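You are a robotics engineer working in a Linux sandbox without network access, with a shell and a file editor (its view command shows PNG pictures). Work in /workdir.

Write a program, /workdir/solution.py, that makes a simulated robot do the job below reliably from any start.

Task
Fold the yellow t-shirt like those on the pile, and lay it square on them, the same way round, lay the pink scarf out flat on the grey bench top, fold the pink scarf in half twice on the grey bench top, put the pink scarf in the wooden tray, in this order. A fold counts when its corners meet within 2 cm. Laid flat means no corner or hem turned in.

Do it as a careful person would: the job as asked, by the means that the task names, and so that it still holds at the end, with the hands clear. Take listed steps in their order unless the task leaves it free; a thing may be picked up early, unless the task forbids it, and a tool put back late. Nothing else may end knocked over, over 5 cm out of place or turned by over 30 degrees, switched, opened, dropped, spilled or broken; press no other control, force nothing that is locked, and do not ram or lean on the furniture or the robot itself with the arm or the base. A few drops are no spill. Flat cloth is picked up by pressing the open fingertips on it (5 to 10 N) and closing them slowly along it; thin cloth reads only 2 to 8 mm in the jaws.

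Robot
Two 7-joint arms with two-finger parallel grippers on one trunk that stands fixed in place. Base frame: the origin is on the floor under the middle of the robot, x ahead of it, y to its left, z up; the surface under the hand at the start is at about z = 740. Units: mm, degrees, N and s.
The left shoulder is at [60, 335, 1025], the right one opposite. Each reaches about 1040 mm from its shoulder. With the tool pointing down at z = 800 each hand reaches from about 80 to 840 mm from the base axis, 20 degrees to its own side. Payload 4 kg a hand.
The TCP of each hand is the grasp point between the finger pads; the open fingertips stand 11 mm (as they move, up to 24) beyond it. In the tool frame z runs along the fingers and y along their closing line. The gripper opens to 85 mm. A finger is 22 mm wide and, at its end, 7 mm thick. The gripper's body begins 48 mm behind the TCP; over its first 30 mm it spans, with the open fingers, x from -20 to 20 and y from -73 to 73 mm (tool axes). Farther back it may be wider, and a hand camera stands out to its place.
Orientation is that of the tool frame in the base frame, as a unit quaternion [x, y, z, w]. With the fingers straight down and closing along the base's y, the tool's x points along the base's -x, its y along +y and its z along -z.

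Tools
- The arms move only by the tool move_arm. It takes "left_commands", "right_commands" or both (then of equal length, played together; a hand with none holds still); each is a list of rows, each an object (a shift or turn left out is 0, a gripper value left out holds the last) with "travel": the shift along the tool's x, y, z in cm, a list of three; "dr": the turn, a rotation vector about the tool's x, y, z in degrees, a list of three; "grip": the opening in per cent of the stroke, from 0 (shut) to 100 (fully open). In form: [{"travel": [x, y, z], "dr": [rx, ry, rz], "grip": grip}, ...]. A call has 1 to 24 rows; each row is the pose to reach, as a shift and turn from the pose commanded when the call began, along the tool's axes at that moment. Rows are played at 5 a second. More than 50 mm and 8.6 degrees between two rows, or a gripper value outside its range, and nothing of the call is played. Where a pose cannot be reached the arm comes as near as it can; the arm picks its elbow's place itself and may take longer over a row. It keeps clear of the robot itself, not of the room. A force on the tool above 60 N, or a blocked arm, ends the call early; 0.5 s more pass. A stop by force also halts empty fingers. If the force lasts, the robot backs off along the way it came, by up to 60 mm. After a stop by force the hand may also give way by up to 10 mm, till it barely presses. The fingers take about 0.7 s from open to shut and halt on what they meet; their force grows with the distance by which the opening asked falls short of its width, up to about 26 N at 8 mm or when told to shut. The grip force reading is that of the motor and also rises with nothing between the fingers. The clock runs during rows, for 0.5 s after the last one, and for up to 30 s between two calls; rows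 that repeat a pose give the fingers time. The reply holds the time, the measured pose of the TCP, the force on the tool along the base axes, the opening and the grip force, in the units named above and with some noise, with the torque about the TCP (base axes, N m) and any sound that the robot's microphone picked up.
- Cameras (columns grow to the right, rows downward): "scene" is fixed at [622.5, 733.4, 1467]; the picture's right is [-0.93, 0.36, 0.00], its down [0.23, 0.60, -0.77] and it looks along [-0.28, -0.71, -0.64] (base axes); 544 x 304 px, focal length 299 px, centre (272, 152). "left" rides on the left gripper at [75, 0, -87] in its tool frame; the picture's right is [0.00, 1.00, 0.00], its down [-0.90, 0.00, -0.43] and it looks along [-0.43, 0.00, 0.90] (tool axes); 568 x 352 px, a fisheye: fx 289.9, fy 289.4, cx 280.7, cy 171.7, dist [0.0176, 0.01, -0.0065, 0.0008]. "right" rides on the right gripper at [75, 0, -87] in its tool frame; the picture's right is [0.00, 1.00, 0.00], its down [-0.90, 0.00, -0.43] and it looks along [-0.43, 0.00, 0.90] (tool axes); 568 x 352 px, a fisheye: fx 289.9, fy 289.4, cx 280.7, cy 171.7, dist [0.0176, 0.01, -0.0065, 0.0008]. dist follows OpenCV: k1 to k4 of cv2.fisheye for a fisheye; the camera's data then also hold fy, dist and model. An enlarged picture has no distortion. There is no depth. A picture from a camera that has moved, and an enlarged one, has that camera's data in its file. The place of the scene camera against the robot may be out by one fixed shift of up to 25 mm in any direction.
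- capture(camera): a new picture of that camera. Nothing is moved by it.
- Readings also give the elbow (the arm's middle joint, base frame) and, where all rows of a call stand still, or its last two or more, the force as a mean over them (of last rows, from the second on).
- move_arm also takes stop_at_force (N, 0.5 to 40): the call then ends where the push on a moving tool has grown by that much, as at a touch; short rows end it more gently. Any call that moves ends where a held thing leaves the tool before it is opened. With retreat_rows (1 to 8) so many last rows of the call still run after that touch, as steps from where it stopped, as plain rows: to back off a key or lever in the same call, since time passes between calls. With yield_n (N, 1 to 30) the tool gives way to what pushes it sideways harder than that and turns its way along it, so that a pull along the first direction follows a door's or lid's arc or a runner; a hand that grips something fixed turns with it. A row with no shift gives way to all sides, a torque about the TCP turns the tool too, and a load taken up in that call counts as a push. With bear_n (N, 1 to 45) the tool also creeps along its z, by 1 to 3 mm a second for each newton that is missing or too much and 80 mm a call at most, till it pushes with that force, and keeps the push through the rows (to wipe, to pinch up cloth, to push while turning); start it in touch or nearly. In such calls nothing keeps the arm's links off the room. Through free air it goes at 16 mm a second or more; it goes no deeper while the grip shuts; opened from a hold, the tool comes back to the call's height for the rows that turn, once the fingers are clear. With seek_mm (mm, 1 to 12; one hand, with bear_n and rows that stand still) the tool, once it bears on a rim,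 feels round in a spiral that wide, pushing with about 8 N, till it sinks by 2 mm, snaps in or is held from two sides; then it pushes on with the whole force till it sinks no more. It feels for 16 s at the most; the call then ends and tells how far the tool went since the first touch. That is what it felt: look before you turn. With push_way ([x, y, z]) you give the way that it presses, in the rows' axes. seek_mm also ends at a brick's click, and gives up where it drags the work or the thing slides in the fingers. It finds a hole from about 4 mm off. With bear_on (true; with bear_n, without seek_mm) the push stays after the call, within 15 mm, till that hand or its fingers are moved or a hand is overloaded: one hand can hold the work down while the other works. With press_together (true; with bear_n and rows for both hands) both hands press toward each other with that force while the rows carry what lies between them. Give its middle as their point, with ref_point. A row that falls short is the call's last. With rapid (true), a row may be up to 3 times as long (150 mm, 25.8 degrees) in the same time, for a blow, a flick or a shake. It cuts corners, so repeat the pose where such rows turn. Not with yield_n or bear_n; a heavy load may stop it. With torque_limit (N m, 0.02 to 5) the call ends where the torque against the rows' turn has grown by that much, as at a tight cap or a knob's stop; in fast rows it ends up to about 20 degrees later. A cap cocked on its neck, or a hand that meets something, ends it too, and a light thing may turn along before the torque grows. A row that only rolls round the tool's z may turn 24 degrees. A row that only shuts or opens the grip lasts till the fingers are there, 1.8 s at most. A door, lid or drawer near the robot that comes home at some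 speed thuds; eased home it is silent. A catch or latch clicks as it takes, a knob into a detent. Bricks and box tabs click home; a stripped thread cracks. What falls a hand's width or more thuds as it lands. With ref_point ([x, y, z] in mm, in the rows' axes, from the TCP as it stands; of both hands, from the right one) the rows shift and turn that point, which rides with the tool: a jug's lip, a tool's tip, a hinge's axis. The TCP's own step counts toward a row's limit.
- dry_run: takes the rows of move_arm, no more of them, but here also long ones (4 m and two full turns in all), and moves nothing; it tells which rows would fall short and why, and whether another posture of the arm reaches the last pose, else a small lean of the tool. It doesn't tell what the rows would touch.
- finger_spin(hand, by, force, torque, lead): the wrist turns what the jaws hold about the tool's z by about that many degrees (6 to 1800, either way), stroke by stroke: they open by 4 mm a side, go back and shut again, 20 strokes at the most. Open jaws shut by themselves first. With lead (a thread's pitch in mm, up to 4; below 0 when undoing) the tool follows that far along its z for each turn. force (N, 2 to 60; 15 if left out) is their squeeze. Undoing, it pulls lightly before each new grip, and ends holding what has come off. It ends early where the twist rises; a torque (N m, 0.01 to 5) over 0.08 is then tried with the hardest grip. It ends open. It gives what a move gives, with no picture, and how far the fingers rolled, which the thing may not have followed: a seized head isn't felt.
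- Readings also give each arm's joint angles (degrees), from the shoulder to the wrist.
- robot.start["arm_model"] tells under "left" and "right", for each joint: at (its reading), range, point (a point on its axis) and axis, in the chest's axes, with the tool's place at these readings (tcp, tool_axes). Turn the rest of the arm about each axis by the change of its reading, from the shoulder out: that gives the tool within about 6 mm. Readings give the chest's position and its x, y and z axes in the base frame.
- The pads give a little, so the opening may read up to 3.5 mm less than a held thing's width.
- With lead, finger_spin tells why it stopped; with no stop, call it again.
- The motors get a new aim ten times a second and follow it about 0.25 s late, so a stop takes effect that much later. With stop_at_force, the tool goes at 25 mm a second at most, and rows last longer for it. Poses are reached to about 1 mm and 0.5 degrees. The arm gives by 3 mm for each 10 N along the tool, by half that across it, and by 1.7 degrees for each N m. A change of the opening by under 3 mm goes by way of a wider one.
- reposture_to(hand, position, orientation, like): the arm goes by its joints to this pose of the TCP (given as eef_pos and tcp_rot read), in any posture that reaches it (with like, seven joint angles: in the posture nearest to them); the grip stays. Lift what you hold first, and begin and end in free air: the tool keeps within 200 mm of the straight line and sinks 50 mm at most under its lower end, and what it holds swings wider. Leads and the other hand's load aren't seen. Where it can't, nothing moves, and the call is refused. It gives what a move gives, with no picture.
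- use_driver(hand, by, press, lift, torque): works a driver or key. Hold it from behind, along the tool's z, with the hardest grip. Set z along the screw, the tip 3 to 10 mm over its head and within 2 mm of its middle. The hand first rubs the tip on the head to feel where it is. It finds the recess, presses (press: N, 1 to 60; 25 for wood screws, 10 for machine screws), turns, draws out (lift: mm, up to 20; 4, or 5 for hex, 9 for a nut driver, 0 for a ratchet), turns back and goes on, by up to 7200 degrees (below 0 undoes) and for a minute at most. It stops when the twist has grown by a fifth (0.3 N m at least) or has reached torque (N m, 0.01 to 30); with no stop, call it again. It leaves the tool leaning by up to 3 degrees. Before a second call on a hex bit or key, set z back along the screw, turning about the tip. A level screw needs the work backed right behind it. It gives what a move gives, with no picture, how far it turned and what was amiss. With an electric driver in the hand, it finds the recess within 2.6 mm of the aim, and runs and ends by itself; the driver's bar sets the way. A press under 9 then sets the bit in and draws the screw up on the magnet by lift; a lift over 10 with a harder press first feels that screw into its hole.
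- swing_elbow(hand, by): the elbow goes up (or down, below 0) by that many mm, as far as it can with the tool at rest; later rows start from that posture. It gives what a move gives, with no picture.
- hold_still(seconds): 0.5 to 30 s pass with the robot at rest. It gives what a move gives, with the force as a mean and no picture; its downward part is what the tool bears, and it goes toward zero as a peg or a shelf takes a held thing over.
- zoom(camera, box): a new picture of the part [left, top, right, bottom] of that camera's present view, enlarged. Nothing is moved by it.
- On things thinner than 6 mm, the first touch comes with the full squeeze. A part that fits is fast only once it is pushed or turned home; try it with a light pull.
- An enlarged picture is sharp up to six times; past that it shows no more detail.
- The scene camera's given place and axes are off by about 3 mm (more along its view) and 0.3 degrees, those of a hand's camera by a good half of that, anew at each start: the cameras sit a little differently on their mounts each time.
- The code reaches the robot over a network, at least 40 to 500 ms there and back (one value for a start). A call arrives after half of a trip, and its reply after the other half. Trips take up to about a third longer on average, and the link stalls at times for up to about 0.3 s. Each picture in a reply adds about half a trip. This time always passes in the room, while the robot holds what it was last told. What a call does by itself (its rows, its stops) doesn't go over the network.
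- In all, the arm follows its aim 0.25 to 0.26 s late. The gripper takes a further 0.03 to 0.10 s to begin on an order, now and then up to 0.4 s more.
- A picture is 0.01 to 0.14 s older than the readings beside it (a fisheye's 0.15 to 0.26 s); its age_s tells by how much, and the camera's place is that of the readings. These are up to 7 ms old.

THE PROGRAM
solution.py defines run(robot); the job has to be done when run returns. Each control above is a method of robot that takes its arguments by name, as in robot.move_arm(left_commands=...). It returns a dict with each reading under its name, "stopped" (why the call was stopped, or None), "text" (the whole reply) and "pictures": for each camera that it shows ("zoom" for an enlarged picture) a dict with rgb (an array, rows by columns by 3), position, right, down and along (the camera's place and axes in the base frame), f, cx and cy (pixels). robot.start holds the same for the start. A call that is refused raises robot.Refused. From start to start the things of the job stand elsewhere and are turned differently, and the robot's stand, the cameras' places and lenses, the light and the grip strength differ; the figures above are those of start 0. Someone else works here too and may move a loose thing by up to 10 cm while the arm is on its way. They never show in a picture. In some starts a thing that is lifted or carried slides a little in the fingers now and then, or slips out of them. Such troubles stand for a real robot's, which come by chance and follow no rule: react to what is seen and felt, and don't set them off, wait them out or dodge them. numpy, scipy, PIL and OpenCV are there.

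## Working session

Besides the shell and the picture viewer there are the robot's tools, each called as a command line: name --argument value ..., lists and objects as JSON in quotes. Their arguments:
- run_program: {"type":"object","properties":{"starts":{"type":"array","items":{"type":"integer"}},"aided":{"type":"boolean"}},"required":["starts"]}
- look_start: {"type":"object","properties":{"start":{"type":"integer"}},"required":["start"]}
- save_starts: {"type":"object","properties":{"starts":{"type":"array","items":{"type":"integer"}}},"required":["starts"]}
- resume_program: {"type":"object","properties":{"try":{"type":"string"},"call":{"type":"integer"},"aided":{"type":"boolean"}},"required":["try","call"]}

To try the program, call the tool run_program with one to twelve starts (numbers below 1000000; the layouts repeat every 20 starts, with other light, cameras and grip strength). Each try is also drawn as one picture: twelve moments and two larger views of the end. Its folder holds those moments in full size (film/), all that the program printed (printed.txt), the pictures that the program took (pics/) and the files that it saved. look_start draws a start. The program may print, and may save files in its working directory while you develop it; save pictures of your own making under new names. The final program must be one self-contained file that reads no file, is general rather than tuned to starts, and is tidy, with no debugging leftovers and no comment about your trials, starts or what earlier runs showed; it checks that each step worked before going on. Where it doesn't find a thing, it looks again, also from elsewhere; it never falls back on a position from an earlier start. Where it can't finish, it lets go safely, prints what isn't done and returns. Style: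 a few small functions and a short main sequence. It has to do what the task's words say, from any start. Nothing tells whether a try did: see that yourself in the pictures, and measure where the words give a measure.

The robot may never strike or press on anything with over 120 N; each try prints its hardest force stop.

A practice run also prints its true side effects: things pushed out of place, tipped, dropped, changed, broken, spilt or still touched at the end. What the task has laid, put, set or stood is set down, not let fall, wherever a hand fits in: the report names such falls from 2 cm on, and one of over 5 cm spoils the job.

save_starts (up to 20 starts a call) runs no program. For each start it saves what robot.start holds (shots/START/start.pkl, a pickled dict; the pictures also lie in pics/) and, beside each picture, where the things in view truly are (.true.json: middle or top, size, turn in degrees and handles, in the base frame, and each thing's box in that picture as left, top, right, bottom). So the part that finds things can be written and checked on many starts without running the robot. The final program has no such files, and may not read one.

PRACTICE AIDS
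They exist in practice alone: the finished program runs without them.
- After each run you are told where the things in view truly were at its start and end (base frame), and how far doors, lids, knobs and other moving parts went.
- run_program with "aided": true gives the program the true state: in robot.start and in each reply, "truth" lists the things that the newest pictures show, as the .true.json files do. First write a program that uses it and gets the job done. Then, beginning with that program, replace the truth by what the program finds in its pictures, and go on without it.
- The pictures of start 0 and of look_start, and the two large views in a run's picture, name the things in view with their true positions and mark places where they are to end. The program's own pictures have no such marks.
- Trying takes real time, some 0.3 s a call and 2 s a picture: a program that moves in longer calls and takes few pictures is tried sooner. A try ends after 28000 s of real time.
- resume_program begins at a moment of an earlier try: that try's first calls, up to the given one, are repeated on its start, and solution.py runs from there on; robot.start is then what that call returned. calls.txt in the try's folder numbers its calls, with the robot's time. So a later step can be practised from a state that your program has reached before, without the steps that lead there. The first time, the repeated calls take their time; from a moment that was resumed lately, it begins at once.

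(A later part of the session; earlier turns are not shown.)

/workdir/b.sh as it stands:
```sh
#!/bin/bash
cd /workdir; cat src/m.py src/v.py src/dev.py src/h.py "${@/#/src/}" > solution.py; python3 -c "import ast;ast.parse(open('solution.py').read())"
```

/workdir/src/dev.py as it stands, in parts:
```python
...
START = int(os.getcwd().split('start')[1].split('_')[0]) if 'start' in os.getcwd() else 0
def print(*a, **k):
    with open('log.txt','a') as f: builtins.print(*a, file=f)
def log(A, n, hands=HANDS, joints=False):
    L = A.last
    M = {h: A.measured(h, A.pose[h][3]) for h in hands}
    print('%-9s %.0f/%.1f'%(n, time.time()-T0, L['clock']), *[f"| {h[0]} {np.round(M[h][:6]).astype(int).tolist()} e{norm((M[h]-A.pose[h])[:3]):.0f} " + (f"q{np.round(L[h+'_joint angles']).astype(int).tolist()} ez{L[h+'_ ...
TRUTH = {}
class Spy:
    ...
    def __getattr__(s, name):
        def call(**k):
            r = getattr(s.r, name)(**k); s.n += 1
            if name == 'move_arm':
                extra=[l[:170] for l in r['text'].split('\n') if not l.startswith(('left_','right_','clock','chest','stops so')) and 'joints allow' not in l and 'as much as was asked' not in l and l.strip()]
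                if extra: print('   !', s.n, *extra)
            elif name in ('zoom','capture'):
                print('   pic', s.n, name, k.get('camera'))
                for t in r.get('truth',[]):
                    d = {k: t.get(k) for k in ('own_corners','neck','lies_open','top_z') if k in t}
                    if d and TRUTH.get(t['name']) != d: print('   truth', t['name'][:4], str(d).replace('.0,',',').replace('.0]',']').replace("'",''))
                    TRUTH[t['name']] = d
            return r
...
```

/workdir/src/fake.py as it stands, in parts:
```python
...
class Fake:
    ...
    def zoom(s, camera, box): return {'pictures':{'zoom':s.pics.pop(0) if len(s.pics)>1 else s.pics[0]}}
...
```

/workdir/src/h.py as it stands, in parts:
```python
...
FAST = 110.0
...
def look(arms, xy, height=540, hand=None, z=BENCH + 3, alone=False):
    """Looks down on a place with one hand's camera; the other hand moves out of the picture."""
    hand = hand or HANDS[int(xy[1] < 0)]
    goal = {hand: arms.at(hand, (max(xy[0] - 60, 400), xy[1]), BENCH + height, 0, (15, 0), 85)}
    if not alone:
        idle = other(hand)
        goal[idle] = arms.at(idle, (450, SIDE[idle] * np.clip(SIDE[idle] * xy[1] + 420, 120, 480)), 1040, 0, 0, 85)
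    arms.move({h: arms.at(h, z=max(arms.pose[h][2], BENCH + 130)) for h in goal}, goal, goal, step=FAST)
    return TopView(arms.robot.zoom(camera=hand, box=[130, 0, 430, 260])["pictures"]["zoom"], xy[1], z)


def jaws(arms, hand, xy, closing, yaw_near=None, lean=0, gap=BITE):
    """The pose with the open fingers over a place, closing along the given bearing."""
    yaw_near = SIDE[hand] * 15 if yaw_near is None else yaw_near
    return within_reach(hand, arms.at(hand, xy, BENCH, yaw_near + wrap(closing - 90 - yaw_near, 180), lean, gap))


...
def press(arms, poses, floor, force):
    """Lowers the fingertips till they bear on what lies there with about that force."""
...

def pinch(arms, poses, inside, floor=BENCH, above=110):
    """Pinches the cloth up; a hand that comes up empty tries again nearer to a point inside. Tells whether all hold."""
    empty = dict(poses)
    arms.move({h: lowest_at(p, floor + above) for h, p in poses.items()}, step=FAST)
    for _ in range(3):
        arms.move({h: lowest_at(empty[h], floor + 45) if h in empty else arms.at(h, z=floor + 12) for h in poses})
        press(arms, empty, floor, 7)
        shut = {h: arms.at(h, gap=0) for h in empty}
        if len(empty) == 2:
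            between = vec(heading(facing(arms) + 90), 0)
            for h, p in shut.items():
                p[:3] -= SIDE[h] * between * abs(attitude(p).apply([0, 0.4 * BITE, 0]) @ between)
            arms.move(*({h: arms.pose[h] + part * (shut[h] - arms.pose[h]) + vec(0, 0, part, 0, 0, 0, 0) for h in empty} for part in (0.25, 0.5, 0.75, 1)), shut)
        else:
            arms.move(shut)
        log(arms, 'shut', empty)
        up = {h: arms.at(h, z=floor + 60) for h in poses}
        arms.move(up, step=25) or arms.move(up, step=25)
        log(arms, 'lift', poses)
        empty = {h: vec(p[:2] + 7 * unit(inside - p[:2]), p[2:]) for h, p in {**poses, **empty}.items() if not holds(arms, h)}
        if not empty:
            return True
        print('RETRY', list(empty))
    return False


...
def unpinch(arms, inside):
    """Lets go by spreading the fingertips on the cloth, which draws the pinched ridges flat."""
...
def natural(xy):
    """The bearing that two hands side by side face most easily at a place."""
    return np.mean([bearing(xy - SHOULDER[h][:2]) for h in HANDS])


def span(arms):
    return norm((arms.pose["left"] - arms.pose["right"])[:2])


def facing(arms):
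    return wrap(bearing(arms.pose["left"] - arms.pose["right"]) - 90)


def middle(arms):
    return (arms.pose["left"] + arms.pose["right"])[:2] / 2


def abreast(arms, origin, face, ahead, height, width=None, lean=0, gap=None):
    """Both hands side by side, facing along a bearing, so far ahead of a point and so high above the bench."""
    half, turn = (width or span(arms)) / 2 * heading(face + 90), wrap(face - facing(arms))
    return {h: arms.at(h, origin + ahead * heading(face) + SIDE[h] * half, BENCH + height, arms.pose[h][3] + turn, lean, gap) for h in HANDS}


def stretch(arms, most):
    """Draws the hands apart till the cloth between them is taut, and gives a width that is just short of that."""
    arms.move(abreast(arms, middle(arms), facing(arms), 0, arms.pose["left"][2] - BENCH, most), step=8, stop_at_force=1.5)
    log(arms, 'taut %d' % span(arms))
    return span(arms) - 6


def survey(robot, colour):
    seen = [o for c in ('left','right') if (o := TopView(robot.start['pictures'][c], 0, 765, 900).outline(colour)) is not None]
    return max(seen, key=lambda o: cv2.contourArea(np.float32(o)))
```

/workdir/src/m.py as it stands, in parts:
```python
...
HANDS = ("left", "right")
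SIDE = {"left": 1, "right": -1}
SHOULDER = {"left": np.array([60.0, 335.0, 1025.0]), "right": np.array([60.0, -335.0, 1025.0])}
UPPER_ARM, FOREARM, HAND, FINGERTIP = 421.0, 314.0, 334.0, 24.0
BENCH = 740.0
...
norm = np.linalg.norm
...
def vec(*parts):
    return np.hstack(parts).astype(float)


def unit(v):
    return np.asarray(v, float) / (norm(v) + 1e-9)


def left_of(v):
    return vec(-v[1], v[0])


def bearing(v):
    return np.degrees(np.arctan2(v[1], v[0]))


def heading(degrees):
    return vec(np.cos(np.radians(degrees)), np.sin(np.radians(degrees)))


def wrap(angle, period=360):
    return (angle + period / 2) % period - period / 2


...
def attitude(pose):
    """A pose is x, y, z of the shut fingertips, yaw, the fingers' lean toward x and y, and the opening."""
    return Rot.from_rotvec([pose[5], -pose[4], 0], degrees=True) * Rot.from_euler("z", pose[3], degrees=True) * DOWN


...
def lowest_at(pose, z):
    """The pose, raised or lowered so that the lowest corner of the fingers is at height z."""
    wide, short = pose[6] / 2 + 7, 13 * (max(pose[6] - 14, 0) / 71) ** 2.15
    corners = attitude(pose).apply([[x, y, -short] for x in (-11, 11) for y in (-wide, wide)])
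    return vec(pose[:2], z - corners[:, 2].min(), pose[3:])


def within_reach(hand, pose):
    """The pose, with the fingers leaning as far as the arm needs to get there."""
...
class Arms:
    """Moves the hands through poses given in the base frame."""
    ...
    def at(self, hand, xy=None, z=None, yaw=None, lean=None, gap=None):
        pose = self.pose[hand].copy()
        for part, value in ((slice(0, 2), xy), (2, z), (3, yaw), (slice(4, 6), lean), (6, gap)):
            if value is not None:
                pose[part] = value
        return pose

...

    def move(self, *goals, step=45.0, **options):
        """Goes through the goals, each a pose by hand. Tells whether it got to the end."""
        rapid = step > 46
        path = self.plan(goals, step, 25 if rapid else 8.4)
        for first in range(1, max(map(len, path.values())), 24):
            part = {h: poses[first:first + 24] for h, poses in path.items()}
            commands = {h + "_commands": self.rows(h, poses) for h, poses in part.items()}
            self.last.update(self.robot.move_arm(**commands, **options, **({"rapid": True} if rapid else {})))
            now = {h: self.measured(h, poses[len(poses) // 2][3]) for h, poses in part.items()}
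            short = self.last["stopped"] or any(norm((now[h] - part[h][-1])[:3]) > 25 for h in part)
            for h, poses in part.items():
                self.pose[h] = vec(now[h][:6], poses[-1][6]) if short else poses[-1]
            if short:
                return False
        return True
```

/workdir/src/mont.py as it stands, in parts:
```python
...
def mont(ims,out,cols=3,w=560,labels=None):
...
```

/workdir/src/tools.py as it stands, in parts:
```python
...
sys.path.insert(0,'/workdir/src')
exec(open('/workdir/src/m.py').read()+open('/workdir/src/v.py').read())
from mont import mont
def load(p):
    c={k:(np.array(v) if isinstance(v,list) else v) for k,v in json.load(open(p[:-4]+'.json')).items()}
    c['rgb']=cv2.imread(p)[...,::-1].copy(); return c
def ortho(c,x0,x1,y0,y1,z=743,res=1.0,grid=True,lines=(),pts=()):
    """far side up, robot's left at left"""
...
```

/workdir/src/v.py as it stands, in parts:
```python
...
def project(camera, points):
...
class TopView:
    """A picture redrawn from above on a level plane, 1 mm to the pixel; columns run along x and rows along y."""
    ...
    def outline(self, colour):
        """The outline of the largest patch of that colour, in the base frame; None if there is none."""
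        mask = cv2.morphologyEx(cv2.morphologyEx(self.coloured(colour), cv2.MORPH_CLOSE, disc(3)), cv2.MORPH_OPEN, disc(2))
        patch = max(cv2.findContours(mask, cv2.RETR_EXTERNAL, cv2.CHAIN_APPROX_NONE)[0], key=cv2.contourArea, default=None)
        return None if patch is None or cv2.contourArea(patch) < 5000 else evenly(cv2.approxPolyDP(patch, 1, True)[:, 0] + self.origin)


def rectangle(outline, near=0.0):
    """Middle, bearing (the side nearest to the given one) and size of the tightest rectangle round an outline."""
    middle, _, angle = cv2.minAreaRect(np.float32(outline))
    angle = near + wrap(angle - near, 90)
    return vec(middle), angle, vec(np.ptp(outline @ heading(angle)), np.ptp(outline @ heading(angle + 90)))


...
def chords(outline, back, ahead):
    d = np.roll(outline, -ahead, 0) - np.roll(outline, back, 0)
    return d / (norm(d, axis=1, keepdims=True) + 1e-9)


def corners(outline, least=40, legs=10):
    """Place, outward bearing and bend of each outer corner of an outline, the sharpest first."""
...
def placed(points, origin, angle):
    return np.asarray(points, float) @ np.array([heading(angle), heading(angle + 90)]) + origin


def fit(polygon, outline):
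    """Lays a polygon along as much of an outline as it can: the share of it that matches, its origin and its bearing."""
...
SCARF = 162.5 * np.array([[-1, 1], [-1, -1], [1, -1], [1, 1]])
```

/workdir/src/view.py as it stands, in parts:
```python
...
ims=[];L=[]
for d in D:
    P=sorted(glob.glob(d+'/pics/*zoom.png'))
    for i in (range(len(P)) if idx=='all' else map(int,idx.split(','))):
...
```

View /workdir/v/m.png

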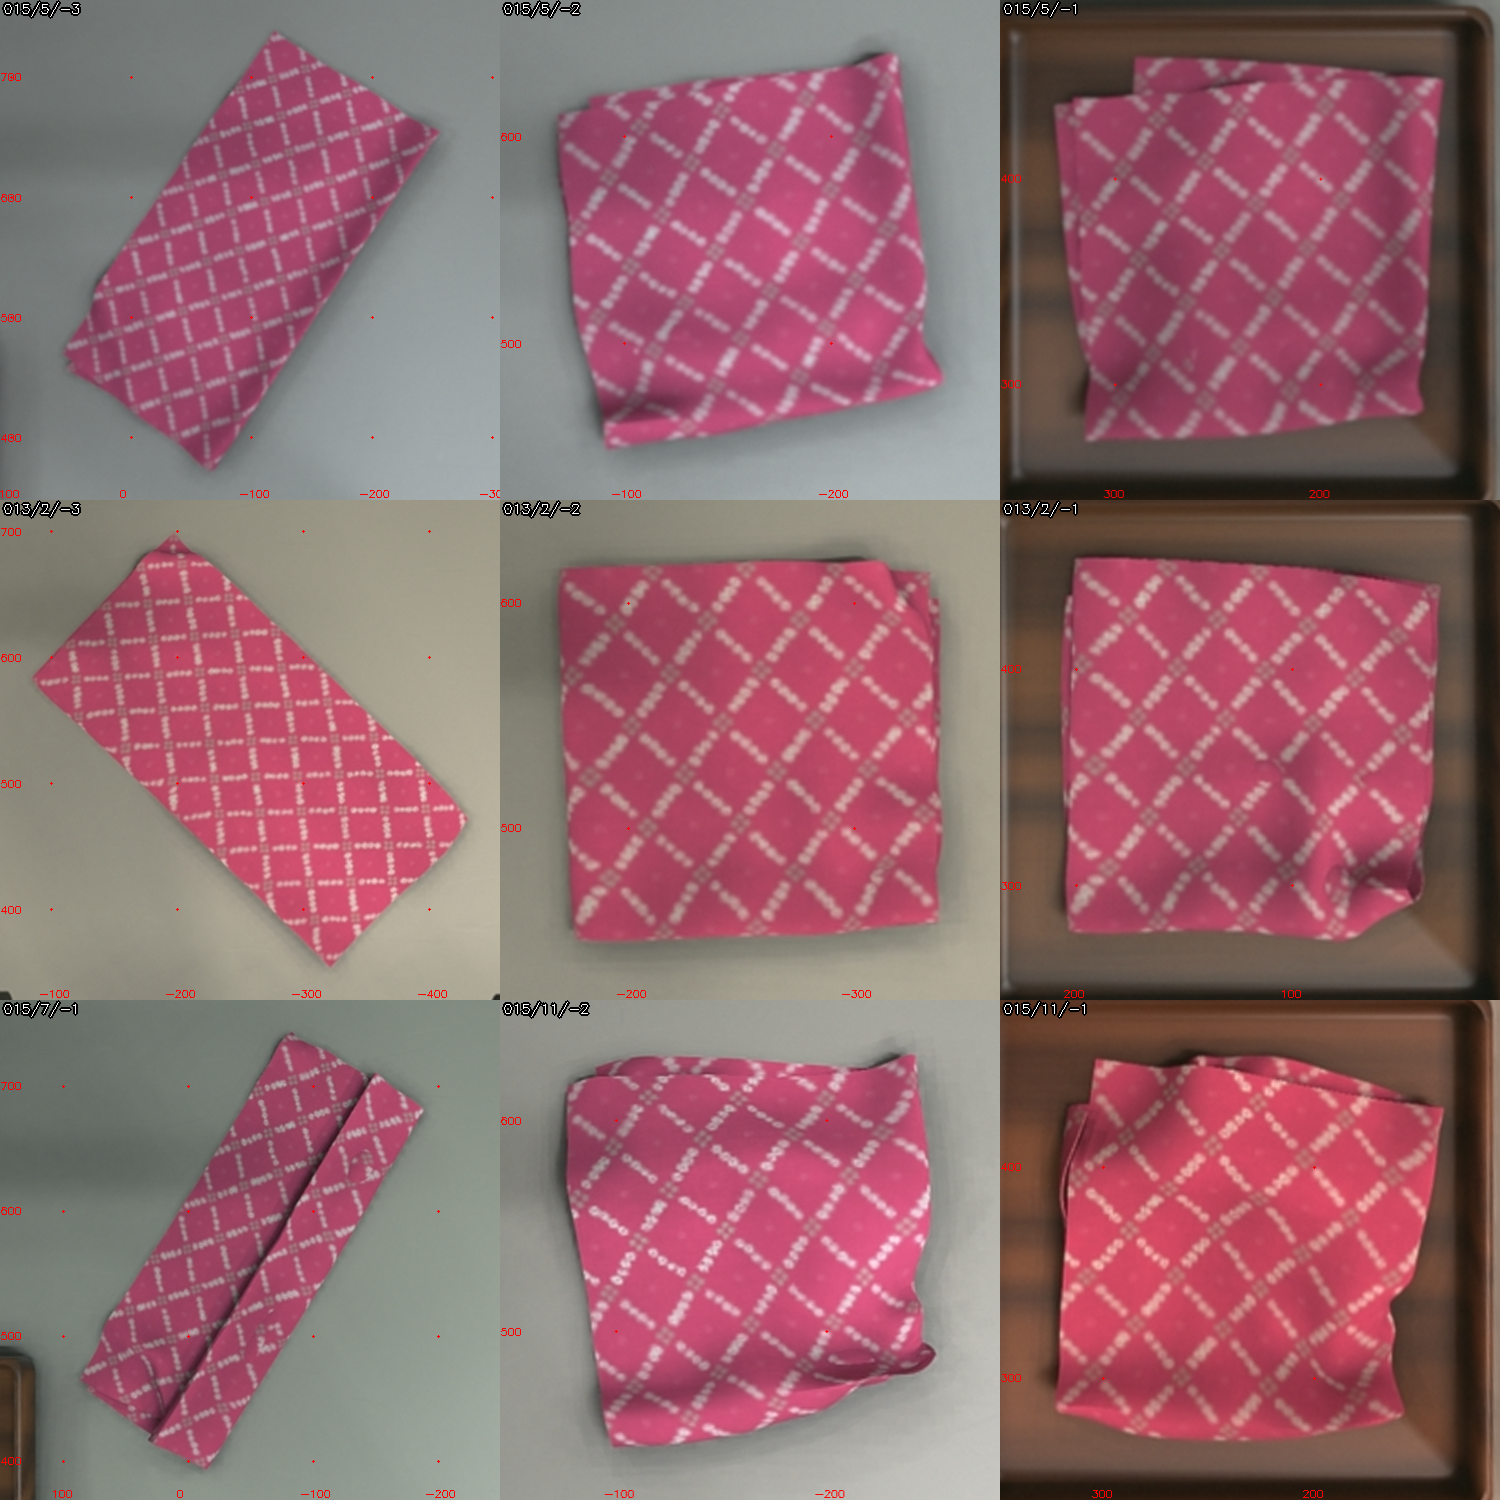

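```bash
cd /workdir && sed -n 36,39p runs/015_start7/calls.txt | cut -c1-300; grep -h '   !' runs/015_start*/log.txt | sed 's/[0-9.]\+/N/g' | cut -c1-150 | sort | uniq -c | sort -rn | head; cat src/fake.py; python3 - <<'E'
import pickle,numpy as np
s=pickle.load(open('/workdir/shots/0/start.pkl','rb'))
m=s['arm_model']
for h in ('left','right'):
    print(h, {k:(v if k!='joints' else None) for k,v in m[h].items()} if isinstance(m[h],dict) else '')
    for j in m[h]['joints']: print(j)
E
```

```text
36 73.8 s move_arm
37 79.6 s move_arm
38 81.5 s move_arm
39 83.5 s move_arm
      6    ! N left hand out of reach, approached as far as the arm can: row N (row N: the arm would meet the other arm; short by N mm and N degrees)
      4    ! N left hand out of reach, approached as far as the arm can: row N (row N: the arm would meet the other arm; short by N mm and N degrees) right ha
      1    ! N stopped in row N (left hand): the held thing left the tool; the commanded pose is now the measured one
      1    ! N right hand out of reach, approached as far as the arm can: row N (row N: the arm would meet the other arm; short by N mm and N degrees)
"""kinematic stand-in: checks row limits and code paths; pictures come from a list"""
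import numpy as np, pickle, sys, os
from scipy.spatial.transform import Rotation as Rot
class Fake:
    class Refused(Exception): pass
    def __init__(s, start, pics):
        s.start = pickle.load(open(f'/workdir/shots/{start}/start.pkl','rb')); s.st = {k:v for k,v in s.start.items() if k!='pictures'}; s.pics = list(pics); s.st['text']=''; s.st['stopped']=None
    def move_arm(s, left_commands=None, right_commands=None, rapid=False, **k):
        for h,c in (('left',left_commands),('right',right_commands)):
            if not c: continue
            assert len(c)<=24
            R=Rot.from_quat(s.st[h+'_tcp_rot']); p=np.array(s.st[h+'_eef_pos']); t0=np.zeros(3); r0=Rot.identity()
            for row in c:
                t=np.array(row['travel'])*10; r=Rot.from_rotvec(row['dr'],degrees=True)
                assert np.linalg.norm(t-t0)<=(150 if rapid else 50) and np.degrees((r0.inv()*r).magnitude())<=(25.8 if rapid else 8.6),(h,t-t0)
                t0,r0=t,r
            s.st[h+'_eef_pos']=(p+R.apply(t)).tolist(); s.st[h+'_tcp_rot']=(R*r).as_quat().tolist(); s.st[h+'_width']=max(3.,row['grip']*.85); s.st[h+'_force']=[0,0,7]; n=len(c)
        s.st['clock']+=n*.2+.7
        return dict(s.st)
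    def zoom(s, camera, box): return {'pictures':{'zoom':s.pics.pop(0) if len(s.pics)>1 else s.pics[0]}}
    def capture(s, camera): return {'pictures':{camera:s.start['pictures'][camera]}}
left {'at': [-1.05, 15.92, -33.27, 86.59, 8.78, 80.11, 147.28], 'range': [[-175.0, 175.0], [-126.0, 126.0], [-175.0, 175.0], [2.0, 145.0], [-175.0, 175.0], [-117.0, 117.0], [-175.0, 175.0]], 'point': [[60.0, 330.0, -128.4], [59.9, 335.4, 0.0], [117.5, 342.8, 202.3], [171.9, 338.5, 405.6], [341.4, 222.1, 370.7], [429.1, 165.5, 352.5], [429.0, 165.4, 185.1]], 'axis': [[0.0, 0.0, -1.0], [-0.0183, 0.9998, 0.0], [0.2742, 0.005, 0.9616], [0.5121, 0.8456, -0.1505], [0.8288, -0.5325, -0.1718], [0.5405, 0.8413, 0.0], [0.0, 0.0, -1.0]], 'slides': [False, False, False, False, False, False, False], 'tcp': [429.0, 165.4, 43.0], 'tool_axes': [[-1.0, 0.0, 0.0], [0.0, 1.0, 0.0], [0.0, 0.0, -1.0]]}Traceback (most recent call last):
  File "<stdin>", line 6, in <module>
KeyError: 'joints'
```

View /workdir/runs/015_start7/film.png

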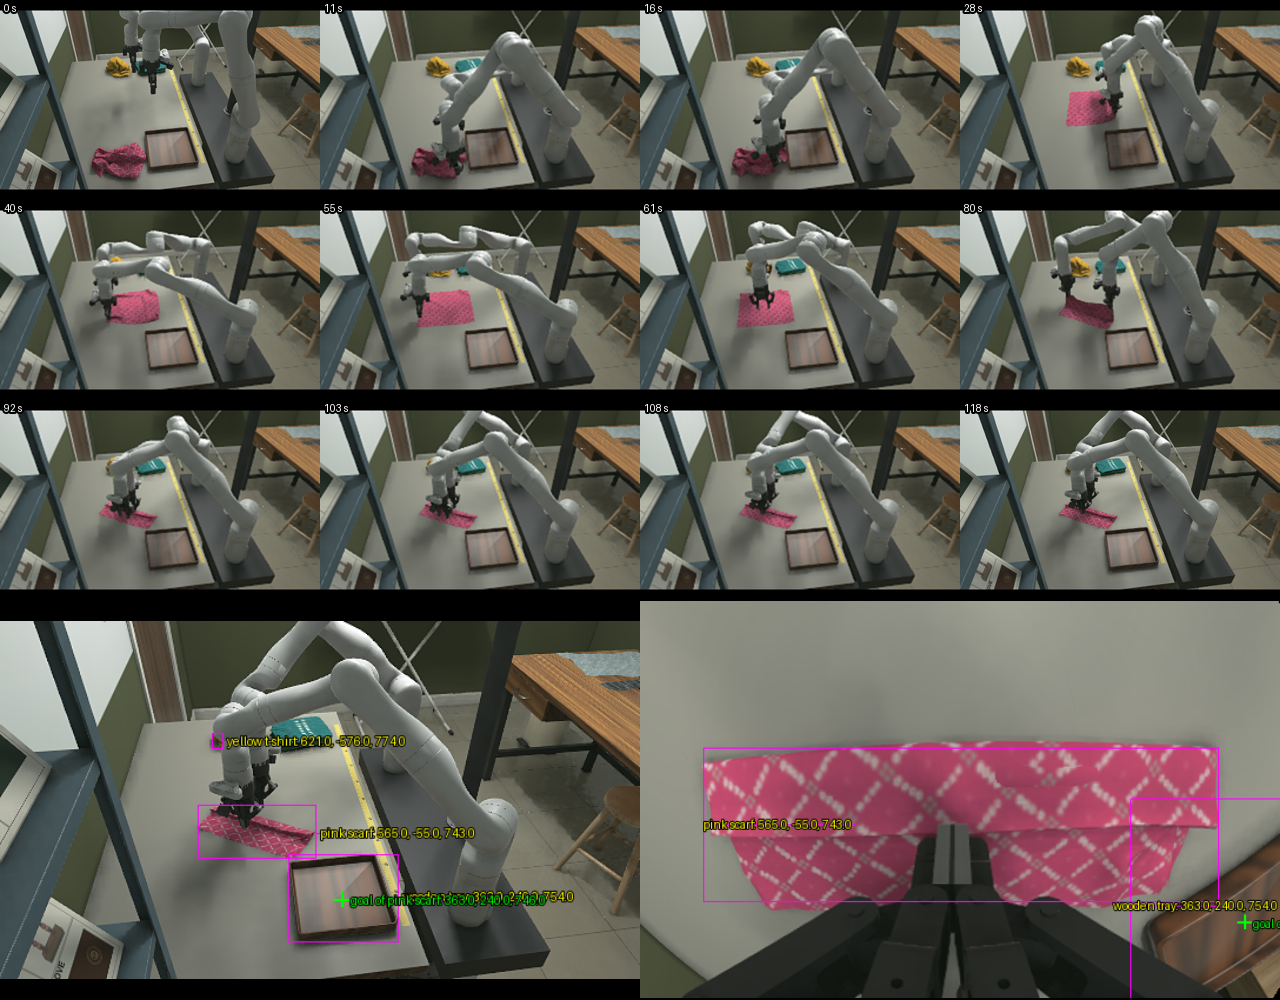

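```bash
cd /workdir
python3 - <<'E'
p='/workdir/src/m.py'; s=open(p).read()
s=s.replace('''    def move(self, *goals''','''    def elbow_inward(self, hand):
        wrist = self.pose[hand][:3] - attitude(self.pose[hand]).apply([0, 0, HAND]) - SHOULDER[hand]
        return -SIDE[hand] * (self.last[hand + "_elbow"] - SHOULDER[hand])[:2] @ left_of(unit(wrist[:2]))

    def raise_elbows(self):
        for hand in HANDS:
            if self.elbow_inward(hand) > 70:
                self.last.update(self.robot.swing_elbow(hand=hand, by=100))

    def move(self, *goals''')
open(p,'w').write(s)
p='/workdir/src/dev.py'; s=open(p).read()
s=s.replace('''w{L[h+'_width']}")''','''w{L[h+'_width']} el{A.elbow_inward(h):.0f} q{L[h+'_joint angles'][6]:.0f}")''')
s=s.replace("if name == 'move_arm':","if name in ('move_arm','swing_elbow'):")
s+='''
def side(A, p, half=45):
    u,v = project(A.robot.start['pictures']['scene'], p); u=np.clip(u,half*1.6,543-half*1.6); v=np.clip(v,half,303-half)
    A.robot.zoom(camera='scene', box=[int(u-half*1.6),int(v-half),int(u+half*1.6),int(v+half)])
def own(): return np.array(TRUTH['pink scarf']['own_corners'], float)
'''
open(p,'w').write(s)
p='/workdir/src/fake.py'; s=open(p).read()
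s+="    def swing_elbow(s, hand, by): return dict(s.st)\n    def hold_still(s, seconds): return dict(s.st)\n"
open(p,'w').write(s)
p='/workdir/src/h.py'; s=open(p).read()
old=s[s.index("        shut = {h: arms.at(h, gap=0)"):s.index("        log(arms, 'shut'")]
s=s.replace(old,"        shut(arms, empty)\n")
s=s.replace('''def pinch(''','''def shut(arms, hands):
    """Shuts the jaws; two hands come together by the length of cloth that they gather from between them."""
    between = vec(heading(facing(arms) + 90), 0)
    gather = {h: SIDE[h] * between[:2] * abs(attitude(arms.pose[h]).apply([0, 0.4 * arms.pose[h][6], 0]) @ between) for h in hands}
    parts = (0.4, 0.8, 1, 1) if len(hands) == 2 and max(map(norm, gather.values())) > 8 else (0,)
    arms.move(*({h: arms.at(h, arms.pose[h][:2] - part * gather[h], gap=0) for h in hands} for part in parts))


def slide(arms, hand, pose, to):
    """Presses the fingertips on the cloth and draws it along the bench."""
    arms.move({hand: lowest_at(pose, BENCH + 110)}, step=FAST)
    press(arms, {hand: pose}, BENCH, 5)
    arms.move({hand: lowest_at(within_reach(hand, arms.at(hand, to, lean=0)), BENCH - 1)}, step=25)
    log(arms, 'slid', [hand])
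    arms.move({hand: arms.at(hand, z=BENCH + 90)})


def jaws_at_hem(arms, hand, outline, corner, way, along=48, inside=18):
    """The pose for pinching the hem a little way from a corner, anticlockwise (way 1) or clockwise (-1)."""
    i = (np.argmin(norm(outline - corner, axis=1)) + way * along // 3) % len(outline)
    hem = chords(outline, 8, 8)[i]
    return jaws(arms, hand, outline[i] + inside * left_of(hem), bearing(hem))


def pinch(''')
s=s.replace('''step=FAST)
    for _ in range(3):''','''step=FAST)
    arms.raise_elbows()
    for _ in range(3):''')
open(p,'w').write(s)
E
cat > src/e13.py <<'E'


def let_go(A, face, gap=30):
    A.move(*({h: A.at(h, A.pose[h][:2] - back*heading(face), A.pose[h][2]+up, gap=gap) for h in HANDS if A.pose[h][6]==0} for back,up in ((8,3),(15,6),(20,12),(30,40),(30,80))))
    log(A,'let go')
def run(robot):
    robot = Spy(robot); A = Arms(robot); k = START % 12; print(time.ctime())
    along, lean, carry = [48,60][k%2], [0,30][k//2%2], k%3; print('variant', along, lean, carry)
    pile, scarf = (survey(robot, c) for c in ('teal','pink'))
    y0 = float(np.clip(0, pile[:,1].max()+230, scarf[:,1].min()-300)); O = vec(0,y0)
    V = look(A, (500,scarf.mean(0)[1]), 480, z=768); tray = rectangle(V.outline('brown')); print('tray', tray)
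    o = look(A, scarf.mean(0), 400).outline('pink')
    ends = lambda o: {h: max((c.xy for c in corners(o)), key=lambda p: SIDE[h]*p[1]-.5*p[0]) for h in HANDS}
    E = ends(o); h = 'right' if norm(E['right']-SHOULDER['right'][:2]) < 720 else 'left'
    c = min(corners(o), key=lambda c: norm(c.xy-E['right'])); p = c.xy - 35*heading(c.out)
    if h == 'right': A.move({'left': A.at('left', (520, p[1]+250), 1000, lean=0)}, step=FAST)
    slide(A, h, jaws(A, h, p, 90, gap=10), (p[0], min(p[1]-90, 130)))
    o = look(A, (600, min(p[1]+50, 270)), 400).outline('pink'); E = ends(o)
    J = {h: jaws_at_hem(A, h, o, E[h], SIDE[h], along) for h in HANDS}
    away, w = False, None
    for it in range(3):
        if not pinch(A, J, o.mean(0)): return
        w = span(A) if w else None
        A.move(abreast(A, O, 0, 560, 350, span(A)-10)); log(A,'up')
        w = w-3 if w else stretch(A, 300)
        side(A, (560,y0,930), 60)
        path = [(360,340),(380,290),(580,100),(700,45),(730,30),(725,20)] if away else [(770,340),(750,290),(550,100),(420,45),(390,30),(392,20)]
        A.move(*(abreast(A, O, 0, x, z, w) for x,z in path)); log(A,'laid')
        unpinch(A, vec(560,y0))
        o = look(A, (540,y0), 420).outline('pink'); sc, org, ang = fit(SCARF, o); ang = wrap(ang, 90)
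        K = placed(SCARF, org, ang); C = [min(corners(o), key=lambda c: norm(c.xy-p)) for p in K]; seen = [round(norm(o-p,axis=1).min()) for p in K]
        print('fit', it, round(sc,2), 'seen', seen, 'true', [round(norm(own()[:,:2]-p,axis=1).min()) for p in K], TRUTH['pink scarf']['top_z'], TRUTH['pink scarf']['lies_open'])
        if sc < .5: return
        if sc > .85 and max(seen) <= 11: break
        away = max(seen[2:]) < max(seen[:2]); d = 1 if away else -1; w = True
        J = {h: jaws_at_hem(A, h, o, c.xy, -d*SIDE[h], along) for h,c in zip(HANDS, [C[3],C[2]] if away else C[:2])}
    order = [np.argmin(norm(own()[:,:2]-p,axis=1)) for p in K]
    s = 1 if y0 < 0 else -1; P = vec(520,y0)
    def report(n, o, f):
        q = own()[order]; d = placed(q[:,:2]-q[0,:2], 0, -f)
        print(n, np.round(rectangle(o,f)[2]), 'NR,FR,FL', np.round(d[1:]).astype(int).tolist(), 'z', (q[:,2]-740).astype(int).tolist(), 'max %d'%max(norm(a-b) for a in d for b in d), TRUTH['pink scarf']['top_z'])
    def fold(o, near, f, yaws, h, shift, lean):
        m, a, size = rectangle(o, near); along, across = (o-m) @ heading(a), (o-m) @ heading(a+90); band = across[abs(along) < 20]; J = {}
        for hand, c, yaw in zip(HANDS, (band.max()-18, band.min()+18), yaws):
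            lane = along[abs(across - c + SIDE[hand]*15) < 15]; mid = (np.median(lane[lane>0]) + np.median(lane[lane<0]))/2
            J[hand] = jaws(A, hand, placed([mid+shift,c],m,a), a, a+yaw)
        if not pinch(A, J, m): return
        w = span(A)-2; L = lean*heading(f)
        A.move(abreast(A, middle(A), facing(A), 0, 185, w), abreast(A, P, f, 150, 180, w), step=35); log(A,'hang'); A.raise_elbows(); log(A,'hang')
        side(A, vec(middle(A),840)); report('hang', o, f)
        A.move(*(abreast(A, P, f, x, z, w, L*t) for x,z,t in ((135,135,0),(30,50,.6),(-40,20,1),(-60,12,1))), step=35); log(A,'laid')
        side(A, vec(P,760)); report('held', o, f)
        let_go(A, f)
        o = look(A, P, h).outline('pink'); report('fold', o, f)
        return o
    f = natural(P)+68*s
    o = fold(o, 0, f, (-90*s,-90*s), 400, 4, 0)
    if o is None: return
    o = fold(o, f-90*s, 0, (90,-90), 300, 0, lean)
    if o is None: return
    m, a, size = rectangle(o)
    if size.max() > 200: return
    x = [-size[0]/2+16, size[0]/2-36, -size[0]/2+30][carry]; d = -1 if carry==1 else 1
    if not pinch(A, {'left': jaws(A, 'left', placed([x, size[1]/2-20],m,a), a, a+90), 'right': jaws(A, 'right', placed([x, 28-size[1]/2],m,a), a, a+90, 25*heading(a+90))}, m): return
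    def both(*a, **kw):
        g = abreast(A, *a, **kw); g['right'][4:6] = 25*heading(a[1]+90); return g
    P, f, _ = tray
    A.move(both(middle(A), facing(A), 60*d, 210), both(P, f, 95*d, 200)); log(A,'up')
    side(A, vec(middle(A),840),60); report('hang', o, f)
    A.move(*(both(P, f, x*d, z) for x,z in ((95,160),(75,125),(-20,55))), {h: lowest_at(within_reach(h,p),756) for h,p in both(P,f,-58*d,15).items()}, step=30); log(A,'laid')
    A.move(*({h: A.at(h, A.pose[h][:2] - d*back*heading(f), A.pose[h][2]+up, gap=26) for h in HANDS} for back,up in ((5,3),(10,8),(10,20),(10,50),(10,90))))
    report('intray', look(A, P, 300, z=750).outline('pink'), f); print(time.ctime())
E
./b.sh e13.py; cat /tmp/t.py
```

```text
exec(open('/workdir/src/tools.py').read())
from fake import Fake
os.chdir('/tmp'); os.system('rm -f log.txt')
st=pickle.load(open('/workdir/shots/0/start.pkl','rb'))['pictures']['right']
R='/workdir/runs/'
pics=[st,st,load(sorted(glob.glob(R+'008_start4/pics/*zoom.png'))[0])]
exec(open("/workdir/solution.py").read().replace("if size.max() > 200: return",""))
TRUTH['pink scarf']=dict(own_corners=[[676.0, 250.0, 741.0], [706.0, 364.0, 741.0], [545.0, 371.0, 741.0], [535.0, 169.0, 741.0]],top_z=0,lies_open=1)
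run(Fake(0,pics))
```

```bash
cd /workdir && sed -i 's/pics=\[st,st,load/pics=[st,st,st,load/' /tmp/t.py && python3 /tmp/t.py; head -12 /tmp/log.txt | cut -c1-170; tail -2 /tmp/log.txt
cat >> src/tools.py <<'E'
def zooms(d, scene=False):
    s=np.array(json.load(open(d+'/pics/000_scene.json'))['position']) if os.path.exists(d+'/pics/000_scene.json') else np.array([622,733,1467])
    return [p for p in sorted(glob.glob(d+'/pics/*zoom.png')) if (norm(json.load(open(p[:-4]+'.json'))['position']-s)<100)==scene]
def dirs(run,starts):
    return sorted(glob.glob(f'/workdir/runs/{run}_start*'),key=lambda d:int(d.split('start')[1])) if starts=='all' else [f'/workdir/runs/{run}_start{s}' for s in starts.split(',')]
E
sed -i "s#P=sorted(glob.glob(d+'/pics/\*zoom.png'))#P=zooms(d)#" src/view.py
cat > src/sides.py <<'E'
"""sides.py RUN starts idx cols: scene zooms"""
exec(open('/workdir/src/tools.py').read())
run,starts,idx,cols=sys.argv[1:5]; ims=[];L=[]
for d in dirs(run,starts):
    P=zooms(d,True)
    for i in (range(len(P)) if idx=='all' else map(int,idx.split(','))):
        if -len(P)<=i<len(P): ims.append(cv2.imread(P[i])); L.append(d.split('start')[1]+':'+os.path.basename(P[i])[:3])
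mont(ims,'/workdir/v/m.png',int(cols),1560//int(cols),L)
E
cat > src/close.py <<'E'
"""close.py RUN starts idx cols [colour]: hand zooms cropped to the cloth"""
exec(open('/workdir/src/tools.py').read())
run,starts,idx,cols=sys.argv[1:5]; col=(sys.argv+['pink'])[5]; ims=[];L=[]; W=1560//int(cols)
for d in dirs(run,starts):
    P=zooms(d)
    for i in (range(len(P)) if idx=='all' else map(int,idx.split(','))):
        im=np.zeros((W,W,3),np.uint8); lab=''
        if -len(P)<=i<len(P):
            c=load(P[i]); o=TopView(c,c['position'][1]).outline(col); lab=d.split('start')[1]+':'+os.path.basename(P[i])[:3]
            if o is not None:
                m=(o.max(0)+o.min(0))/2; h=np.ptp(o,axis=0).max()/2+25
                im=cv2.resize(ortho(c,m[0]-h,m[0]+h,m[1]-h,m[1]+h,z=float(os.environ.get('Z',744)),res=2*h/W),(W,W))
        ims.append(im); L.append(lab)
mont(ims,'/workdir/v/m.png',int(cols),W,L)
E
cat > g.sh <<'E'
#!/bin/bash
# g.sh RUN regex [width]
for d in $(ls -d /workdir/runs/$1_start* | sort -V); do echo -n "${d##*start}: "; grep -h -E "$2" $d/log.txt | cut -c1-${3:-130} | tr '\n' ';'; echo; done
E
chmod +x g.sh
```

```text
Tue Dec 22 16:25:46 2026
variant 48 0 0
   pic 2 zoom left
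tray (array([360.49707031, 232.44897461]), 0.0, array([238.99412392, 250.8979485 ]))
   pic 4 zoom left
press     2/9.1 | r [541, 204, 740, 0, 1, 1] e0 F[0, 0, 7] w10.0 el-100 q145
slid      2/10.6 | r [541, 114, 739, 0, 0, 0] e0 F[0, 0, 7] w10.0 el-94 q145
   pic 11 zoom left
press     2/18.1 | l [540, 363, 736, -27, 0, 0] e0 F[0, 0, 7] w45.0 el5 q147 | r [526, 215, 737, 27, 1, 1] e0 F[0, 0, 7] w45.0 el-102 q145
shut      2/19.6 | l [538, 347, 736, -27, 0, 0] e0 F[0, 0, 7] w3.0 el2 q147 | r [527, 230, 737, 27, 2, 2] e0 F[0, 0, 7] w3.0 el-102 q145
lift      2/20.9 | l [538, 347, 800, -27, 0, 0] e0 F[0, 0, 7] w3.0 el2 q147 | r [527, 230, 800, 27, 3, 4] e0 F[0, 0, 7] w3.0 el-102 q145
up        2/24.0 | l [560, -95, 1090, -22, 8, -7] e0 F[0, 0, 7] w3.0 el-73 q147 | r [560, -203, 1090, 32, 0, 0] e0 F[0, 0, 7] w3.0 el-51 q145
intray [327. 311.] NR,FR,FL [[0, 0], [0, 0], [0, 0]] z [1, 1, 1, 1] max 0 0
Tue Dec 22 16:25:49 2026
```

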